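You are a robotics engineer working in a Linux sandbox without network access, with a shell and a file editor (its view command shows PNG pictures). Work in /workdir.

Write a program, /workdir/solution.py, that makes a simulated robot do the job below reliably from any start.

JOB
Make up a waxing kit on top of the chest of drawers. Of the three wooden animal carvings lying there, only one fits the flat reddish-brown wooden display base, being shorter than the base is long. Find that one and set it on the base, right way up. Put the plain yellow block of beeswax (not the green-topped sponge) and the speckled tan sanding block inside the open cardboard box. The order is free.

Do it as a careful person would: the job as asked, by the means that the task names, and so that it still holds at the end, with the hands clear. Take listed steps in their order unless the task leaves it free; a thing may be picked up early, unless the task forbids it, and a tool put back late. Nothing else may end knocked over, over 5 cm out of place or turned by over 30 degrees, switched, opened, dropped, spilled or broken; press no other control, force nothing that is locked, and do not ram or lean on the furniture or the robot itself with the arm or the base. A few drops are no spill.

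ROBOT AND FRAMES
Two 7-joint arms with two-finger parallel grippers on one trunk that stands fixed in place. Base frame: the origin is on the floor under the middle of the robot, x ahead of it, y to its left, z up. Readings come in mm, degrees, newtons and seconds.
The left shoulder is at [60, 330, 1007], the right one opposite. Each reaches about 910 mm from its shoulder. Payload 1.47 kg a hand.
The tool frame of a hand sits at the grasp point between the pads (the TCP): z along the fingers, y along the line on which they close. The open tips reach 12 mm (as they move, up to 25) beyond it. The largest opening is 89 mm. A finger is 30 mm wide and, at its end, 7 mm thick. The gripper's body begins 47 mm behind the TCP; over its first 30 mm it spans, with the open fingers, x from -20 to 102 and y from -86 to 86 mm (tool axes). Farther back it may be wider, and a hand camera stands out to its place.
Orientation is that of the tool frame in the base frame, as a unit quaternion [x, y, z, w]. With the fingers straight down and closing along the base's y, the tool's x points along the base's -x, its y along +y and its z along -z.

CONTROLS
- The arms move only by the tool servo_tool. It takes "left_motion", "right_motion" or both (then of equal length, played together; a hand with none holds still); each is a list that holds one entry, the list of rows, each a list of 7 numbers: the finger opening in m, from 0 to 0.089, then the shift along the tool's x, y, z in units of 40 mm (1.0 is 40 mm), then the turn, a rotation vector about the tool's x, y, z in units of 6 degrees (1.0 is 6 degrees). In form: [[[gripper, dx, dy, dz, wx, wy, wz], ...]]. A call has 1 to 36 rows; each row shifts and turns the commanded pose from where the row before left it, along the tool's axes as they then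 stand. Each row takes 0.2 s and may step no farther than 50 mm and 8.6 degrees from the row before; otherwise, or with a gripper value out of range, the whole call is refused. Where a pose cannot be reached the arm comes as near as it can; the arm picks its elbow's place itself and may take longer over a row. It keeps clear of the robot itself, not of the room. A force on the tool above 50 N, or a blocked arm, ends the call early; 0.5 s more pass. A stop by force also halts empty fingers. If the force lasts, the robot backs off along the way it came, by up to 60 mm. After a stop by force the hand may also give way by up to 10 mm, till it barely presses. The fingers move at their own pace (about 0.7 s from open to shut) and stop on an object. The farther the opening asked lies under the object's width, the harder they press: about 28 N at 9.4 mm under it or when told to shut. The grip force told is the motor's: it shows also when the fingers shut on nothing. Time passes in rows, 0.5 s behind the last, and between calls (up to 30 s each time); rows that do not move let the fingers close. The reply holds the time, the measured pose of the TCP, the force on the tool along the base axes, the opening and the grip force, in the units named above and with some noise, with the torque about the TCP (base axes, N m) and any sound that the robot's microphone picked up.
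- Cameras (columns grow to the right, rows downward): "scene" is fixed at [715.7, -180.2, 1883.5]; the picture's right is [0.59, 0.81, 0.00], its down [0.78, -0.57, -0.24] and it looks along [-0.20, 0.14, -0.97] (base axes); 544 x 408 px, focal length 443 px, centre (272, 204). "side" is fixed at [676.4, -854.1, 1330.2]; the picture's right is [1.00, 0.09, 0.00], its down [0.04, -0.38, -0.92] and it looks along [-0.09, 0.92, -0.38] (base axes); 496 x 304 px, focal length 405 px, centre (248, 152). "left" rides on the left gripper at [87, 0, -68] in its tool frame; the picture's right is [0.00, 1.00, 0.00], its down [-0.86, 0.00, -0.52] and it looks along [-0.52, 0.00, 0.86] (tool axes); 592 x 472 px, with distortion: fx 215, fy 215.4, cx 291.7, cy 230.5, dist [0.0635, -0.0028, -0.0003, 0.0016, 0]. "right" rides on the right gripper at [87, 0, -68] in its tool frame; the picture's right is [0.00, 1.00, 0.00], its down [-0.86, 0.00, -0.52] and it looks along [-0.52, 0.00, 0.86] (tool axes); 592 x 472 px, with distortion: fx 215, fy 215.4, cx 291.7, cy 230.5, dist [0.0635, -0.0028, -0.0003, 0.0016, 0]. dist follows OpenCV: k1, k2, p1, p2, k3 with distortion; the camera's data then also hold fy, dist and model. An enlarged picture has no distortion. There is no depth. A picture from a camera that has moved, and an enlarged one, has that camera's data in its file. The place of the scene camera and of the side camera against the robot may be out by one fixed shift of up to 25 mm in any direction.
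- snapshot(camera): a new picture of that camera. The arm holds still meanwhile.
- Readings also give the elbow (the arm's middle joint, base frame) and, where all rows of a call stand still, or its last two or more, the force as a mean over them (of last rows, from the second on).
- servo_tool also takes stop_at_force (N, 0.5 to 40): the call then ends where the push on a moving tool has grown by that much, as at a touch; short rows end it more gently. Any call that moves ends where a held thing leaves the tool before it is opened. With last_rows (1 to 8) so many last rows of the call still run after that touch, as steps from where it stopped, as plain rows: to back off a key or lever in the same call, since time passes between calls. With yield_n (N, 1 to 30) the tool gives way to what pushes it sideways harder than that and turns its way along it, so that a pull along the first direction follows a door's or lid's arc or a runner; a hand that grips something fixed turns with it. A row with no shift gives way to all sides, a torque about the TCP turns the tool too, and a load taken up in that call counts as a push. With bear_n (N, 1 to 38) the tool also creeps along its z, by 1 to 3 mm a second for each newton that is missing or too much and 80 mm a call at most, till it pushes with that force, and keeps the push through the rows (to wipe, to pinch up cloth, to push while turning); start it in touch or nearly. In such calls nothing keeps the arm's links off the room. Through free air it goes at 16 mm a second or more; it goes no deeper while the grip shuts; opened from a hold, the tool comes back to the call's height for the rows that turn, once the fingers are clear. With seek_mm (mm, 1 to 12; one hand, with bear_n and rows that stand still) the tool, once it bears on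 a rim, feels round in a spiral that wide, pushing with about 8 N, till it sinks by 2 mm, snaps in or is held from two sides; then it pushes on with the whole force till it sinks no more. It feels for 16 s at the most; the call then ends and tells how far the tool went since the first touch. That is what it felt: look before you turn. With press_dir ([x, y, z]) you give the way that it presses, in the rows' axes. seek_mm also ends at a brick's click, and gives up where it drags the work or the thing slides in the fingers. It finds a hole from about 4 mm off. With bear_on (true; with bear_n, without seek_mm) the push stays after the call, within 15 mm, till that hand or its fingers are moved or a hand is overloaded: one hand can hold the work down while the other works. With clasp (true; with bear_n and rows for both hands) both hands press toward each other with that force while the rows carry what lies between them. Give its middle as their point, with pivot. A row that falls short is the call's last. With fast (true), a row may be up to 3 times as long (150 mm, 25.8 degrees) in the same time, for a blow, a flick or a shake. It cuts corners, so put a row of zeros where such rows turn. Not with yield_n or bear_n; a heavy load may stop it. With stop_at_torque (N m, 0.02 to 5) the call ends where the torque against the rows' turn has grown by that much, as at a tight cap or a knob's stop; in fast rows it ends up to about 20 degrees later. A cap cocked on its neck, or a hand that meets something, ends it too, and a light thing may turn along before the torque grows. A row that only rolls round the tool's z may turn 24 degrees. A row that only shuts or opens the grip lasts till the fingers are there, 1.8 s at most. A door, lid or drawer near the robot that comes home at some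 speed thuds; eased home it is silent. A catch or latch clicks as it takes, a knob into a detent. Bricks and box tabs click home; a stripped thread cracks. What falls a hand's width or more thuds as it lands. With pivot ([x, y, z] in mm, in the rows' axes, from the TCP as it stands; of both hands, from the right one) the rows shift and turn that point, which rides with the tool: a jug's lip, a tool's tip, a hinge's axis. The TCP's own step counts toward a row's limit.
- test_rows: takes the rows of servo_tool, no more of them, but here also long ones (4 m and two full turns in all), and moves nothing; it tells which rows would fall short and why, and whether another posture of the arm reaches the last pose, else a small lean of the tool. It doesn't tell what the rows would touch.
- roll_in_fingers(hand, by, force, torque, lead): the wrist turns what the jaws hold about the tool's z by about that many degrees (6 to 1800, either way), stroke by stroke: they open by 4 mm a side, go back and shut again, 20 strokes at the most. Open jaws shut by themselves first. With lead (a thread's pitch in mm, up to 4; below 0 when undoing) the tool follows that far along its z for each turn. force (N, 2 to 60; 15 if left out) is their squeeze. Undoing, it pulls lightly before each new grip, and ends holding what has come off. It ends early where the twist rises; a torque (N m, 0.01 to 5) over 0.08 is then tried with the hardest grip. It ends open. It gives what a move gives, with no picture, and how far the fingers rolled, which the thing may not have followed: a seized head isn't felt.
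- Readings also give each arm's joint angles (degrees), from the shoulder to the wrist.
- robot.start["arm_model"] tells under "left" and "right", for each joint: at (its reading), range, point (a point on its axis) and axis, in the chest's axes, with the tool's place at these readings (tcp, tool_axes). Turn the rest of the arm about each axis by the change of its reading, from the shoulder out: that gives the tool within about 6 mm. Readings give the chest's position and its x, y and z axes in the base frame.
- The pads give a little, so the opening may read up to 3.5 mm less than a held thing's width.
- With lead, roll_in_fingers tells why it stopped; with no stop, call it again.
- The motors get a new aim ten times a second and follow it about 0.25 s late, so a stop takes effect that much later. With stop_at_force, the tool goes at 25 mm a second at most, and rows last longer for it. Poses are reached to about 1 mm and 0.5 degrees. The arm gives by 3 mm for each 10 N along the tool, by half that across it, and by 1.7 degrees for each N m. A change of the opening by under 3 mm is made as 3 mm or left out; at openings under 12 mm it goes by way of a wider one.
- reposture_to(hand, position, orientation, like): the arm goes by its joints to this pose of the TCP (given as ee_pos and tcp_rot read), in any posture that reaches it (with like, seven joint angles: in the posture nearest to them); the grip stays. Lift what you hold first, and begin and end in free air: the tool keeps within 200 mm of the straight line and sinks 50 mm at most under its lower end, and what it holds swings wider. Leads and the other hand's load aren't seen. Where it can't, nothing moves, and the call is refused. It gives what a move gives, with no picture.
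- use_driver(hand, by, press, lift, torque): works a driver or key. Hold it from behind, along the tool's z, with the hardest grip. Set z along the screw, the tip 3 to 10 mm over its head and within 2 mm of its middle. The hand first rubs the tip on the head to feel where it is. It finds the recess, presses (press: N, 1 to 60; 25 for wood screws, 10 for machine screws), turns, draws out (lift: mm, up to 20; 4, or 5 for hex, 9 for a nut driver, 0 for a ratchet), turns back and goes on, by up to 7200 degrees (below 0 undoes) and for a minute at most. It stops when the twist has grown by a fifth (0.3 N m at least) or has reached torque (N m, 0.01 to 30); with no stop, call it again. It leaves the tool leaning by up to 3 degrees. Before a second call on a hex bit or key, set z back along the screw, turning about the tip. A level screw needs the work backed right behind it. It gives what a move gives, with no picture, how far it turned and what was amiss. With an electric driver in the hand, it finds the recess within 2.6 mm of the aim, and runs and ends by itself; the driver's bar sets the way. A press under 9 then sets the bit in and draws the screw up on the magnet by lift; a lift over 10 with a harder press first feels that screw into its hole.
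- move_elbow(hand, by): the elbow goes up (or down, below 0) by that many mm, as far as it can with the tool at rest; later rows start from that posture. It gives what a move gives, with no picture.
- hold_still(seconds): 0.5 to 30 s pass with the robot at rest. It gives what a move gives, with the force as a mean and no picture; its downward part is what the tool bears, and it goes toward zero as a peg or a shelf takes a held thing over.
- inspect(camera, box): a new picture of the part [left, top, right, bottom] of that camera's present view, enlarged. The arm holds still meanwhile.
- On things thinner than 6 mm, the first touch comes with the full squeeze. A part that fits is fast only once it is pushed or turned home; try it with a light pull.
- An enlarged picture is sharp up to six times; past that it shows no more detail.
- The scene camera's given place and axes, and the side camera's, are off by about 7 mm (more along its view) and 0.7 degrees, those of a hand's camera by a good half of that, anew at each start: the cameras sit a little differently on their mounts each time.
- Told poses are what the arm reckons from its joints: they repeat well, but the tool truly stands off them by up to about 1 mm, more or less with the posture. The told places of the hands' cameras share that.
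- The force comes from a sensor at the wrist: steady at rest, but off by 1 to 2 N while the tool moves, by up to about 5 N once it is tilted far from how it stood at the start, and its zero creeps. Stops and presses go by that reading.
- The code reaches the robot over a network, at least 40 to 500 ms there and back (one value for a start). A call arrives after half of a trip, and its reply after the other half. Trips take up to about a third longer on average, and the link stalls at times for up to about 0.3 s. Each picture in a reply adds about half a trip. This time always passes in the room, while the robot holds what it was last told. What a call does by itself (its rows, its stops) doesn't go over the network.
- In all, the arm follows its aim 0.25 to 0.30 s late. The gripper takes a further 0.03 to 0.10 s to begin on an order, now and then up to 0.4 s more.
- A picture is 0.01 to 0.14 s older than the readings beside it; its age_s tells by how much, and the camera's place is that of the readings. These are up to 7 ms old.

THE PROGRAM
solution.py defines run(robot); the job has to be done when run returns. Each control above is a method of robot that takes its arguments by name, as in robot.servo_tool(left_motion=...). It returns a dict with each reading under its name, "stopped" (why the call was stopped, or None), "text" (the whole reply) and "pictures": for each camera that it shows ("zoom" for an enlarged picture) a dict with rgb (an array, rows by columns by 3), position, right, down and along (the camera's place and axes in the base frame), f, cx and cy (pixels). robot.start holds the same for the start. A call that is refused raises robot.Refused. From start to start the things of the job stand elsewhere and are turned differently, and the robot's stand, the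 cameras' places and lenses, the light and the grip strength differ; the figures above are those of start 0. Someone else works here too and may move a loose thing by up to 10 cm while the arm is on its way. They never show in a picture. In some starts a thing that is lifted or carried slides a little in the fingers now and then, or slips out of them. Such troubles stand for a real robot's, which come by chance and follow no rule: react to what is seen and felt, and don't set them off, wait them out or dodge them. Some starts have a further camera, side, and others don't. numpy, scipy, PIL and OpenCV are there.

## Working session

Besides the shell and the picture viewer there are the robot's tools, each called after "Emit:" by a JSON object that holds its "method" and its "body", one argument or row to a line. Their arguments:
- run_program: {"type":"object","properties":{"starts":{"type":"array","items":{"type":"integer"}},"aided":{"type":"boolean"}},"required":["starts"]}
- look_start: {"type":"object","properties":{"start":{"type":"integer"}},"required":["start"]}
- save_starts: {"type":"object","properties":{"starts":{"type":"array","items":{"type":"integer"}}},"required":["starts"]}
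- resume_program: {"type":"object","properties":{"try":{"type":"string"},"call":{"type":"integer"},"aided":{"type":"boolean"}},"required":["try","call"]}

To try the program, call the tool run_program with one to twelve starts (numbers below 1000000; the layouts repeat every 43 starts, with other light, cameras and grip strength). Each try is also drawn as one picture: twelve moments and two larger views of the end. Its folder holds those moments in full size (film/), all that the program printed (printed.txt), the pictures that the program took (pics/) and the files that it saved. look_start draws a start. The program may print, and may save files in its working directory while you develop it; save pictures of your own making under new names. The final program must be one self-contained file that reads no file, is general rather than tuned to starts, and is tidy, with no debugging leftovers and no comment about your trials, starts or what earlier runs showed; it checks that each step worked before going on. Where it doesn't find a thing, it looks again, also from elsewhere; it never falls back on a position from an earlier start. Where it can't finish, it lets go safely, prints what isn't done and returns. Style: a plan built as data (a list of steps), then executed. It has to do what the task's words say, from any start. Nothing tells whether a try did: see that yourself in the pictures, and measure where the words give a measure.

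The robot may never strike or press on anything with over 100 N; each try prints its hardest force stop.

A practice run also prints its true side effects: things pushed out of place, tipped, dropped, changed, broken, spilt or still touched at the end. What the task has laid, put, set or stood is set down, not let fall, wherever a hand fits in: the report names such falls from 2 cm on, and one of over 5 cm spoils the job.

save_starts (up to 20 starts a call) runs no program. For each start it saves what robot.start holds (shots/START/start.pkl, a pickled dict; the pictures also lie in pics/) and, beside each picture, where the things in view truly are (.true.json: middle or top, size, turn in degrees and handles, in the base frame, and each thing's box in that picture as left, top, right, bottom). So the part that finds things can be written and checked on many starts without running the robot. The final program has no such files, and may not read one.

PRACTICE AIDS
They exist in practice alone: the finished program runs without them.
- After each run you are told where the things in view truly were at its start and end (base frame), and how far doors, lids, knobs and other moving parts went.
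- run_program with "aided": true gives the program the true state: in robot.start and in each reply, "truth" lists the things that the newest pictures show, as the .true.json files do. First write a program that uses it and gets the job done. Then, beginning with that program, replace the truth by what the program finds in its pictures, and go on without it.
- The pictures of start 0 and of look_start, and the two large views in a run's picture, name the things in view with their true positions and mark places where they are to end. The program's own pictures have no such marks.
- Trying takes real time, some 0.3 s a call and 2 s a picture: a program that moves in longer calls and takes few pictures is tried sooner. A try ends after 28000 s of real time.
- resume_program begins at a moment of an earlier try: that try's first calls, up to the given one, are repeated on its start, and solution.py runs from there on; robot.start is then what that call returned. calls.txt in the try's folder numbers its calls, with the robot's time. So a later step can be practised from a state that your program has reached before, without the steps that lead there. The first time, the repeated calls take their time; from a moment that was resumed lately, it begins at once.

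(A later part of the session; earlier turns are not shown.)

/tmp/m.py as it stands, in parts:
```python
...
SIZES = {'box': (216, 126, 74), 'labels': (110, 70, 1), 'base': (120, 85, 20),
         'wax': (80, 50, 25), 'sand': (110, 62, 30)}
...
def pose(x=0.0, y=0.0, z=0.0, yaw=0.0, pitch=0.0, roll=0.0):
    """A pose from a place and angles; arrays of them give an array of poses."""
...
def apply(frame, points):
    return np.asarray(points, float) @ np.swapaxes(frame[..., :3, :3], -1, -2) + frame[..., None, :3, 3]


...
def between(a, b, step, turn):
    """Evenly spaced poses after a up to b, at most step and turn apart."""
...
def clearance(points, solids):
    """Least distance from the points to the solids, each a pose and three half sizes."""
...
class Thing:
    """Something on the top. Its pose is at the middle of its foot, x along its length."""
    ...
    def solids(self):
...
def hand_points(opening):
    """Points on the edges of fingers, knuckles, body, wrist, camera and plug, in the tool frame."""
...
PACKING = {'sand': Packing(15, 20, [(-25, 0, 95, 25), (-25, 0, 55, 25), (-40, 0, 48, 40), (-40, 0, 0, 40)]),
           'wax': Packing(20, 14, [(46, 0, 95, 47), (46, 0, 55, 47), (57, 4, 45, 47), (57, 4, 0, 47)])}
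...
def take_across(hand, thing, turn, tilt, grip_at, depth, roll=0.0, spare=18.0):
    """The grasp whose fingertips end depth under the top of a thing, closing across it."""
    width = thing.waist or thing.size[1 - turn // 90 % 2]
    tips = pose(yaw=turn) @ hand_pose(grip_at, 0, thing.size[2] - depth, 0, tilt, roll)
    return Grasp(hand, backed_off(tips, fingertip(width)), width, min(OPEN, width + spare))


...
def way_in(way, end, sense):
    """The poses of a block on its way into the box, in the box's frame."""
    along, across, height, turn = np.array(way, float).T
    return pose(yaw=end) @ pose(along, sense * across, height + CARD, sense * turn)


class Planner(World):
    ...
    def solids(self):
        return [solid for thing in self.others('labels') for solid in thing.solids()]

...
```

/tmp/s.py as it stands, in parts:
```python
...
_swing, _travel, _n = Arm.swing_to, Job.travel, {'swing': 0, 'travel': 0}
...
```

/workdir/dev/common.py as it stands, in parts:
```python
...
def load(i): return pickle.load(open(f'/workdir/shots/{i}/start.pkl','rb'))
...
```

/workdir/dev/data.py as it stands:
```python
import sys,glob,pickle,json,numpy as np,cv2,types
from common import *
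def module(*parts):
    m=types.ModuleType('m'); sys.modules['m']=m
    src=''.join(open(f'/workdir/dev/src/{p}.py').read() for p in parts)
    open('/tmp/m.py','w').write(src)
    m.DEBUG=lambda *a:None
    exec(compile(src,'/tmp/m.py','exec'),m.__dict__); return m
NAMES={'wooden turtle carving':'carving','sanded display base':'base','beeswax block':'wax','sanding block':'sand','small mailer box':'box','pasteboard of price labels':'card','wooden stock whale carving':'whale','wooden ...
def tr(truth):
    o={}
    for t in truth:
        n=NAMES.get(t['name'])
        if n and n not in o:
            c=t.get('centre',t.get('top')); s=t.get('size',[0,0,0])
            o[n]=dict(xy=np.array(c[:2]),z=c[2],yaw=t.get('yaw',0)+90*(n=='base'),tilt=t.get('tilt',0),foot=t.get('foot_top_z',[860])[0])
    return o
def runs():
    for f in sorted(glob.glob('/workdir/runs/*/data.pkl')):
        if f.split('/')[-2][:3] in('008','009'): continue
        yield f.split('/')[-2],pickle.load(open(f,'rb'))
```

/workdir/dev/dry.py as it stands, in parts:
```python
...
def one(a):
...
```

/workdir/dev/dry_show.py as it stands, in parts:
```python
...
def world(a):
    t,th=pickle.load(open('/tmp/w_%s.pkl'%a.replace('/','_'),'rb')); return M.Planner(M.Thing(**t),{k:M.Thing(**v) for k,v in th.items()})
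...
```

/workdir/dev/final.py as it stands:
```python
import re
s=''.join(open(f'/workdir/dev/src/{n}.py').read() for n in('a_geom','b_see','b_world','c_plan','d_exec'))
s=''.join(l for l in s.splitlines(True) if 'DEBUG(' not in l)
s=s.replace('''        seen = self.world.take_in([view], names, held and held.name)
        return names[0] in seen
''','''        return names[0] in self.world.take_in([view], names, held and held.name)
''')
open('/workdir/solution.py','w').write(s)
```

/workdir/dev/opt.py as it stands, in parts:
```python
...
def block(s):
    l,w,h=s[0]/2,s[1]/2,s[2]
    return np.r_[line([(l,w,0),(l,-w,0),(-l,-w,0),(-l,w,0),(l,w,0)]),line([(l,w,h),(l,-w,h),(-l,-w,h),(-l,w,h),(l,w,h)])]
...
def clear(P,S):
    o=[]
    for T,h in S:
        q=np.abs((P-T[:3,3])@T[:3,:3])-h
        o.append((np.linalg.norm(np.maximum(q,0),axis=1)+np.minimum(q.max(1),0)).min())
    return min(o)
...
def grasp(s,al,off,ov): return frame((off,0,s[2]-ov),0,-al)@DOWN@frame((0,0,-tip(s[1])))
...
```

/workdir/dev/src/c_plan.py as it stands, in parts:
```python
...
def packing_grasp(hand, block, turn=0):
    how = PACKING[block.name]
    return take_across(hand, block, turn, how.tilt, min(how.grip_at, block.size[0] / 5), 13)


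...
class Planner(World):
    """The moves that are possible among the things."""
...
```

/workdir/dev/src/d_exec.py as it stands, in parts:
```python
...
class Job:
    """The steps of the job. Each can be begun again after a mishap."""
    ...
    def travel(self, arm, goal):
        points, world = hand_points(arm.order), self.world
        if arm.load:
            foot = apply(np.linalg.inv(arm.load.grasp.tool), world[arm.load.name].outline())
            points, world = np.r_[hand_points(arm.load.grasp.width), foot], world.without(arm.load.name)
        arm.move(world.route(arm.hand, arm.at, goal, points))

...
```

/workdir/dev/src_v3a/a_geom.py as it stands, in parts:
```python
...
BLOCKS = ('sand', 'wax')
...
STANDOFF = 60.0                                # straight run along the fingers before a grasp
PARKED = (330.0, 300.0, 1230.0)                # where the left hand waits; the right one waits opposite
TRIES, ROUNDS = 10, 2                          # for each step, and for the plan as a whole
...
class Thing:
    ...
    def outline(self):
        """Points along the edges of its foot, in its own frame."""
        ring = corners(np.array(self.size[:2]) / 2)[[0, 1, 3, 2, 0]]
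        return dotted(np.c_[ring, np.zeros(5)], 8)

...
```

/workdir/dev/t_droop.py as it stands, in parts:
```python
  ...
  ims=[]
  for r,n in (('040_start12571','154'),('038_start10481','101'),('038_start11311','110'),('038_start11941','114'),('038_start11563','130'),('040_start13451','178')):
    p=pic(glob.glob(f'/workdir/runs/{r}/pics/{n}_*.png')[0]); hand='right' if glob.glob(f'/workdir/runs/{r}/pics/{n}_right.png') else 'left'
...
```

View /tmp/w.png

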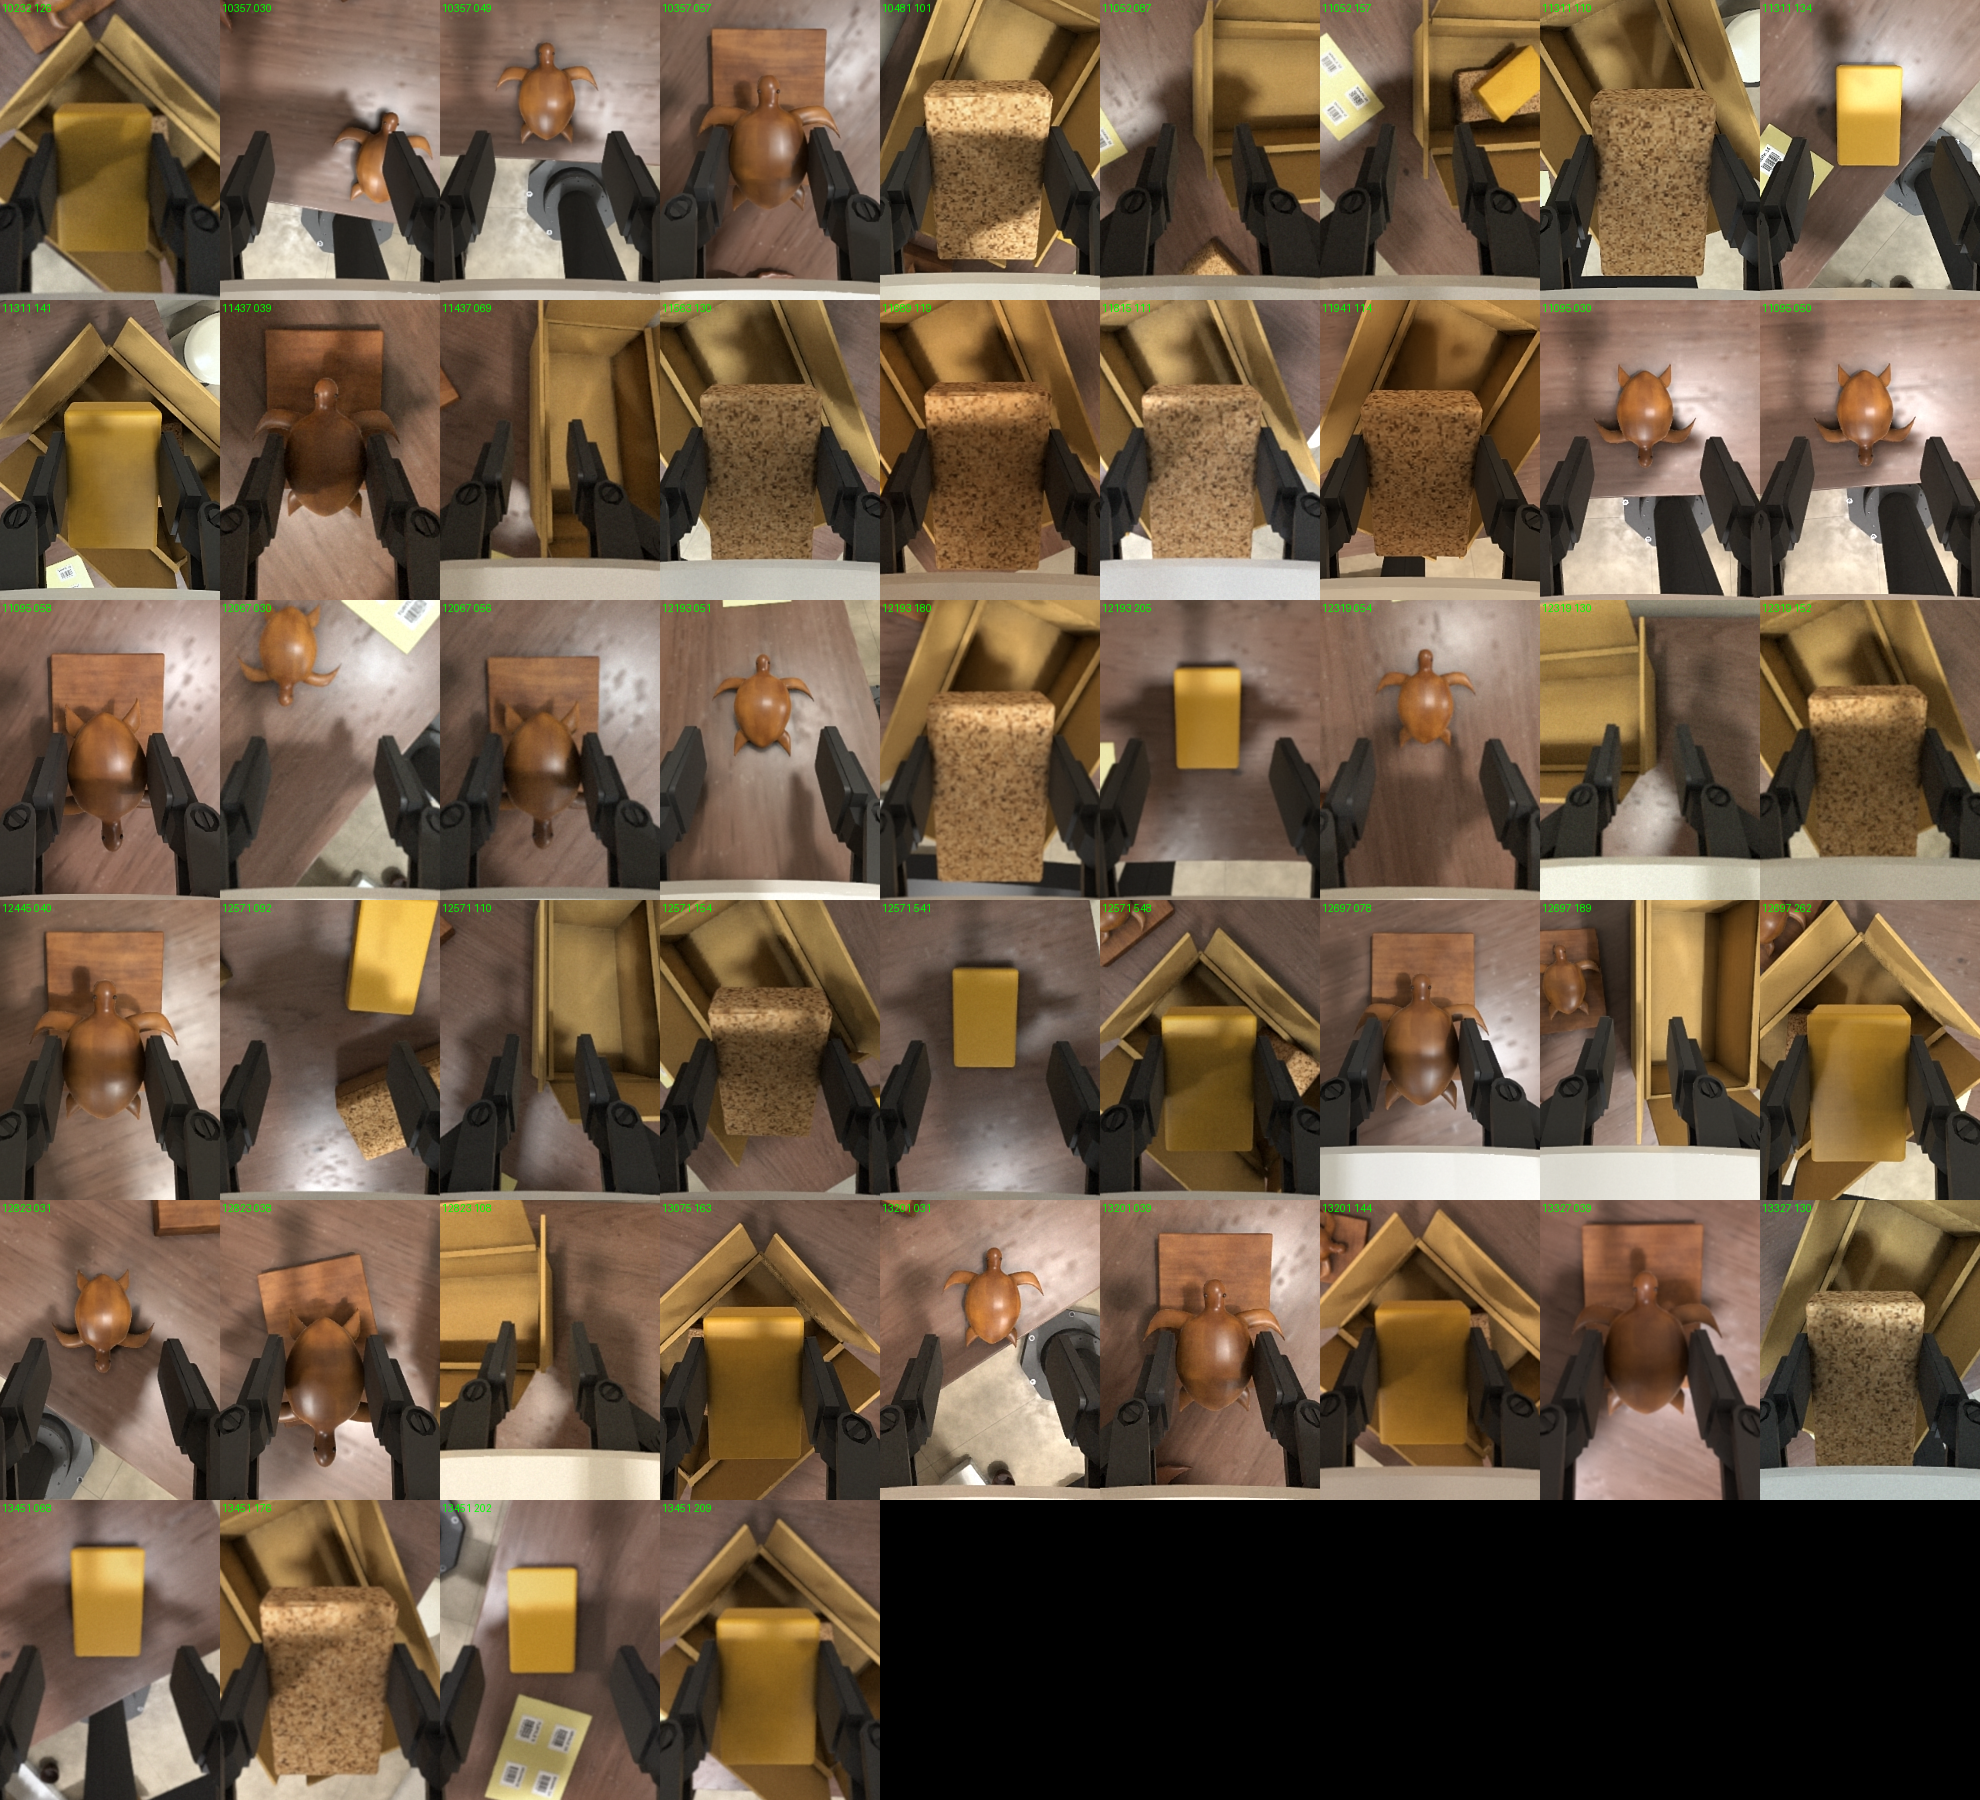

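```bash
cd /workdir/dev; sed -i "s/,('038_start11941','114'),('038_start11563','130'),('040_start13451','178')//" t_droop.py; python t_droop.py
```

```text
(no output)
```

View /tmp/w.png

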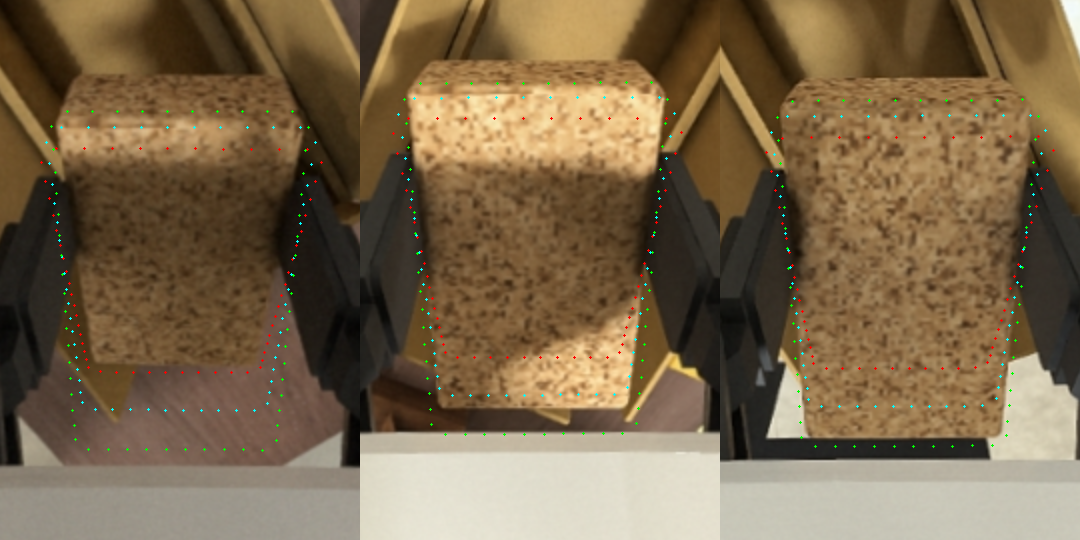

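```bash
cd /workdir/dev; cat > t_depth.py <<'E'
from data import *
M=module('a_geom','b_see','b_world','c_plan','d_exec')
for lean in (8,11,14):
  box=M.Thing('box',M.pose(0,0,860),M.SIZES['box'],leans=np.full(4,lean)); S=box.solids()
  for name in ('sand','wax'):
    b=M.Thing(name,M.pose(),M.SIZES[name]); how=M.PACKING[name]; row=[]
    for depth in (13,15,17,19,21):
        g=M.take_across('right',b,0,how.tilt,how.grip_at,depth)
        way=box.at@M.way_in(how.way,0,1)@g.tool
        path=np.concatenate([M.between(a,c,3,2) for a,c in zip(way,way[1:])])
        P=M.apply(path,M.hand_points(round(g.width+7)))
        row.append('%d: %.1f/%.1f low %.1f'%(depth,M.clearance(M.apply(path,M.hand_points(g.width)),S),M.clearance(P,S),P[...,2].min()-863))
    print(lean,name,row)
E
python t_depth.py
```

```text
8 sand ['13: 0.8/-1.1 low 14.7', '15: 0.3/-1.4 low 12.7', '17: -0.9/-1.4 low 10.7', '19: -1.2/-1.5 low 8.7', '21: -1.5/-1.4 low 6.7']
8 wax ['13: -1.3/-1.3 low 8.0', '15: -1.5/-1.5 low 6.0', '17: -1.5/-1.5 low 4.0', '19: -1.3/-1.3 low 2.0', '21: -1.5/-1.5 low -0.0']
11 sand ['13: 1.3/-0.4 low 14.7', '15: 0.9/-0.8 low 12.7', '17: 0.6/-1.2 low 10.7', '19: 0.2/-1.4 low 8.7', '21: -0.2/-1.4 low 6.7']
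11 wax ['13: 1.0/1.0 low 8.0', '15: 0.7/0.7 low 6.0', '17: 0.3/0.3 low 4.0', '19: -0.1/-0.1 low 2.0', '21: -0.5/-0.5 low -0.0']
14 sand ['13: 1.8/0.2 low 14.7', '15: 1.3/-0.3 low 12.7', '17: 0.8/-0.8 low 10.7', '19: 0.3/-1.2 low 8.7', '21: -0.2/-1.3 low 6.7']
14 wax ['13: 2.7/2.0 low 8.0', '15: 2.2/1.6 low 6.0', '17: 1.7/1.1 low 4.0', '19: 1.2/0.2 low 2.0', '21: 0.1/-0.1 low -0.0']
```

```bash
cd /workdir/runs; ls */debug.txt | wc -l; for f in $(grep -l "slipped out" */debug.txt); do echo "$f $(grep -c 'slipped out' $f)"; done | tr '\n' ';'; echo; grep -B7 "trouble.*slipped out" 020_start36/debug.txt | cut -c1-150
```

```text
58
010_start0/debug.txt 3;011_start47/debug.txt 1;013_start4/debug.txt 2;013_start8/debug.txt 2;014_start13/debug.txt 1;014_start15/debug.txt 1;015_start17/debug.txt 28;015_start18/debug.txt 4;015_start19/debug.txt 3;017_start17/debug.txt 2;017_start21/debug.txt 2;017_start22/debug.txt 2;018_start22/debug.txt 2;018_start23/debug.txt 3;019_start24/debug.txt 5;019_start25/debug.txt 4;020_start30/debug.txt 2;020_start32/debug.txt 2;020_start34/debug.txt 1;020_start36/debug.txt 3;021_start40/debug.txt 5;023_start1187/debug.txt 4;023_start217/debug.txt 5;033_start6241/debug.txt 1;034_start6241/debug.txt 2;035_start12/debug.txt 2;
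  257 move left [509.  23. 932.] [1.1 0.3] 61.6 None
  259   view 25 ['carving 2.5 0.7'] 0.0s {'carving': (562, 36, 14)}
  259 observe ('carving',) {'carving'}
  263 move left [549.  32. 891.] [0.5 0.5] 61.6 None
  265 grip 0 46.3
  266 move left [507.  22. 932.] [0.8 0.2] 46.3 None
  270 move left [702.  90. 942.] [92.2 28.8] 0.0 stopped in row 13 (left hand): the held thing left the tool; the commanded pose is now the measured o
  270 trouble the short carving slipped out of the fingers
--
  344 observe ('wax', 'wax') {'labels', 'box', 'wax'}
  350 move right [ 518. -198.  950.] [1.2 0.2] 68.1 None
  351   view 34 ['wax 0.8 0.6'] 0.1s {'wax': (520, -185, 84)}
  351 observe ('wax',) {'labels', 'wax'}
  355 move right [ 520. -179.  893.] [0.3 0.4] 68.1 None
  357 grip 0 50.4
  358 move right [ 518. -200.  950.] [0.2 0.4] 12.7 stopped in row 5 (right hand): the held thing left the tool; the commanded pose is now the measure
  358 trouble the beeswax slipped out of the fingers
--
  427 observe ('carving', 'carving') {'carving', 'box', 'base'}
  431 move left [640. 114. 944.] [0.9 0.3] 61.9 None
  432   view 42 ['carving 3.2 0.0'] 0.1s {'carving': (662, 86, -51)}
  432 observe ('carving',) {'carving', 'base'}
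  437 move left [655.  96. 890.] [1.1 0.3] 61.9 None
  439 grip 0 46.3
  440 move left [642. 112. 934.] [12.2  0.2] 0.0 stopped in row 5 (left hand): the held thing left the tool; the commanded pose is now the measured on
  440 trouble the short carving slipped out of the fingers
```

```bash
cd /workdir/dev; python - <<'E'
p='src/d_exec.py'; s=open(p).read()
old="""            foot = apply(np.linalg.inv(arm.load.grasp.tool), world[arm.load.name].outline())
"""
new="""            sag = SAG if arm.load.name in BLOCKS else 0
            foot = apply(np.linalg.inv(arm.load.grasp.tool), world[arm.load.name].outline() - (0, 0, sag))
"""
assert old in s; open(p,'w').write(s.replace(old,new))
p='src/a_geom.py'; s=open(p).read()
old="PARKED = (330"
new="SAG = 32.0                                     # how far a block's end may sink if it pivots in the fingers\nPARKED = (330"
assert old in s; open(p,'w').write(s.replace(old,new))
p='src/c_plan.py'; s=open(p).read()
old="min(how.grip_at, block.size[0] / 5), 13)"
assert old in s; open(p,'w').write(s.replace(old,"min(how.grip_at, block.size[0] / 5), 16)"))
E
cat > t_route.py <<'E'
from dry import *
R=[]; _route=M.Planner.route; _travel=M.Job.travel
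def travel(s,arm,goal):
    if arm.load and arm.load.name in M.BLOCKS:
        def route(W,hand,start,goal,points):
            ends=_route(W,hand,start,goal,points); tools=np.concatenate([M.between(a,b,8,4) for a,b in zip(ends[:-1],ends[1:-1])])
            foot=M.apply(tools@np.linalg.inv(arm.load.grasp.tool),s.world[arm.load.name].outline())
            lies=ends[-2]@np.linalg.inv(arm.load.grasp.tool)
            R.append((arm.load.name,round(lies[2,3]-860),round(np.degrees(np.arccos(min(1,lies[2,2])))),round(M.clearance(foot,W.solids()))))
            return ends
        M.Planner.route=route
    _travel(s,arm,goal); M.Planner.route=_route
M.Job.travel=travel
for i in eval(sys.argv[1]):
    R.clear(); b,l=one((i,0)); print(l[:90],R,flush=True)
E
python t_route.py "range(0,43,3)"
```

```text
0/0 ok carving:l shift wax:r box:r 151 sand:r wax:r box:r 146 t1 sl17 cl-1wax 4s  [('wax', 88, 0, 58), ('sand', 197, 8, 48), ('wax', 198, 2, 54)]
3/0 ok carving:l shift wax:r box:r 147 sand:r wax:r box:r 147 t2 sl15 cl-1sand 4s  [('wax', 58, 0, 87), ('sand', 197, 4, 51), ('wax', 197, 8, 52)]
6/0 ok carving:l shift sand:r shift wax:r box:r 125 sand:r wax:r box:r 123 t1 sl15 cl-1san [('sand', 193, 0, 51), ('wax', 195, 12, 51), ('sand', 197, 8, 47), ('wax', 197, 8, 50)]
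9/0 ok carving:l shift wax:r box:r 121 sand:r wax:r box:r 124 t23 sl15 cl-1wax 4s  [('wax', 193, 10, 53), ('sand', 197, 6, 50), ('wax', 197, 8, 50)]
12/0 ok carving:l box:r 221 sand:r wax:r box:r 222 t1 sl15 cl-1sand 2s  [('sand', 212, 8, 60), ('wax', 197, 8, 50)]
15/0 ok carving:l shift wax:r box:r 119 sand:r wax:r box:r 122 t1 sl16 cl-1sand 4s  [('wax', 58, 0, 38), ('sand', 197, 6, 49), ('wax', 198, 6, 56)]
18/0 ok carving:l shift sand:r shift wax:r box:r 119 sand:r wax:r box:r 118 t1 sl16 cl-1wa [('sand', 58, 0, 50), ('wax', 67, 0, 86), ('sand', 197, 8, 46), ('wax', 197, 8, 50)]
21/0 ok carving:l shift sand:r shift wax:r box:r 123 sand:r wax:r box:r 125 t0 sl16 cl-1sa [('sand', 72, 0, 46), ('wax', 73, 0, 43), ('sand', 197, 8, 47), ('wax', 197, 8, 51)]
24/0 ok carving:l box:r 212 sand:r wax:r box:r 214 t26 sl12 cl-1sand 2s  [('sand', 197, 8, 47), ('wax', 198, 6, 51)]
27/0 ok carving:l box:r 105 sand:r wax:r box:r 100 t1 sl15 cl-1sand 2s  [('sand', 197, 8, 47), ('wax', 197, 8, 55)]
30/0 ok carving:l shift wax:r box:r 120 sand:r wax:r box:r 117 t0 sl16 cl-1wax 4s  [('wax', 58, 0, 51), ('sand', 197, 4, 51), ('wax', 197, 8, 55)]
33/0 ok carving:l shift sand:r box:r 147 sand:r wax:r box:r 154 t24 sl18 cl-1sand 4s  [('sand', 73, 0, 43), ('sand', 197, 8, 47), ('wax', 197, 8, 51)]
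36/0 ok carving:l sand:r wax:r t26 sl15 cl-1sand 0s  [('sand', 197, 6, 50), ('wax', 198, 0, 56)]
39/0 ok carving:l shift sand:r shift wax:r box:l 96 sand:r wax:r box:l 95 t1 sl15 cl-1sand [('sand', 58, 0, 65), ('wax', 58, 0, 99), ('sand', 197, 8, 46), ('wax', 197, 8, 51)]
42/0 ok carving:l box:r 71 sand:r wax:r box:r 73 t1 sl16 cl-1sand 2s  [('sand', 197, 8, 51), ('wax', 197, 8, 51)]
```

```bash
cd /workdir/dev; python final.py; python -m py_compile ../solution.py && echo compiled; awk 'length>120' ../solution.py; grep -n -i -E "debug|trial|truth|pickle|open\(" ../solution.py; cp ../solution.py final_v7.py; diff final_v6.py final_v7.py
```

```text
compiled
34a35
> SAG = 32.0                                     # how far a block's end may sink if it pivots in the fingers
882c883
<     return take_across(hand, block, turn, how.tilt, min(how.grip_at, block.size[0] / 5), 13)
---
>     return take_across(hand, block, turn, how.tilt, min(how.grip_at, block.size[0] / 5), 16)
1356c1357,1358
<             foot = apply(np.linalg.inv(arm.load.grasp.tool), world[arm.load.name].outline())
---
>             sag = SAG if arm.load.name in BLOCKS else 0
>             foot = apply(np.linalg.inv(arm.load.grasp.tool), world[arm.load.name].outline() - (0, 0, sag))
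```

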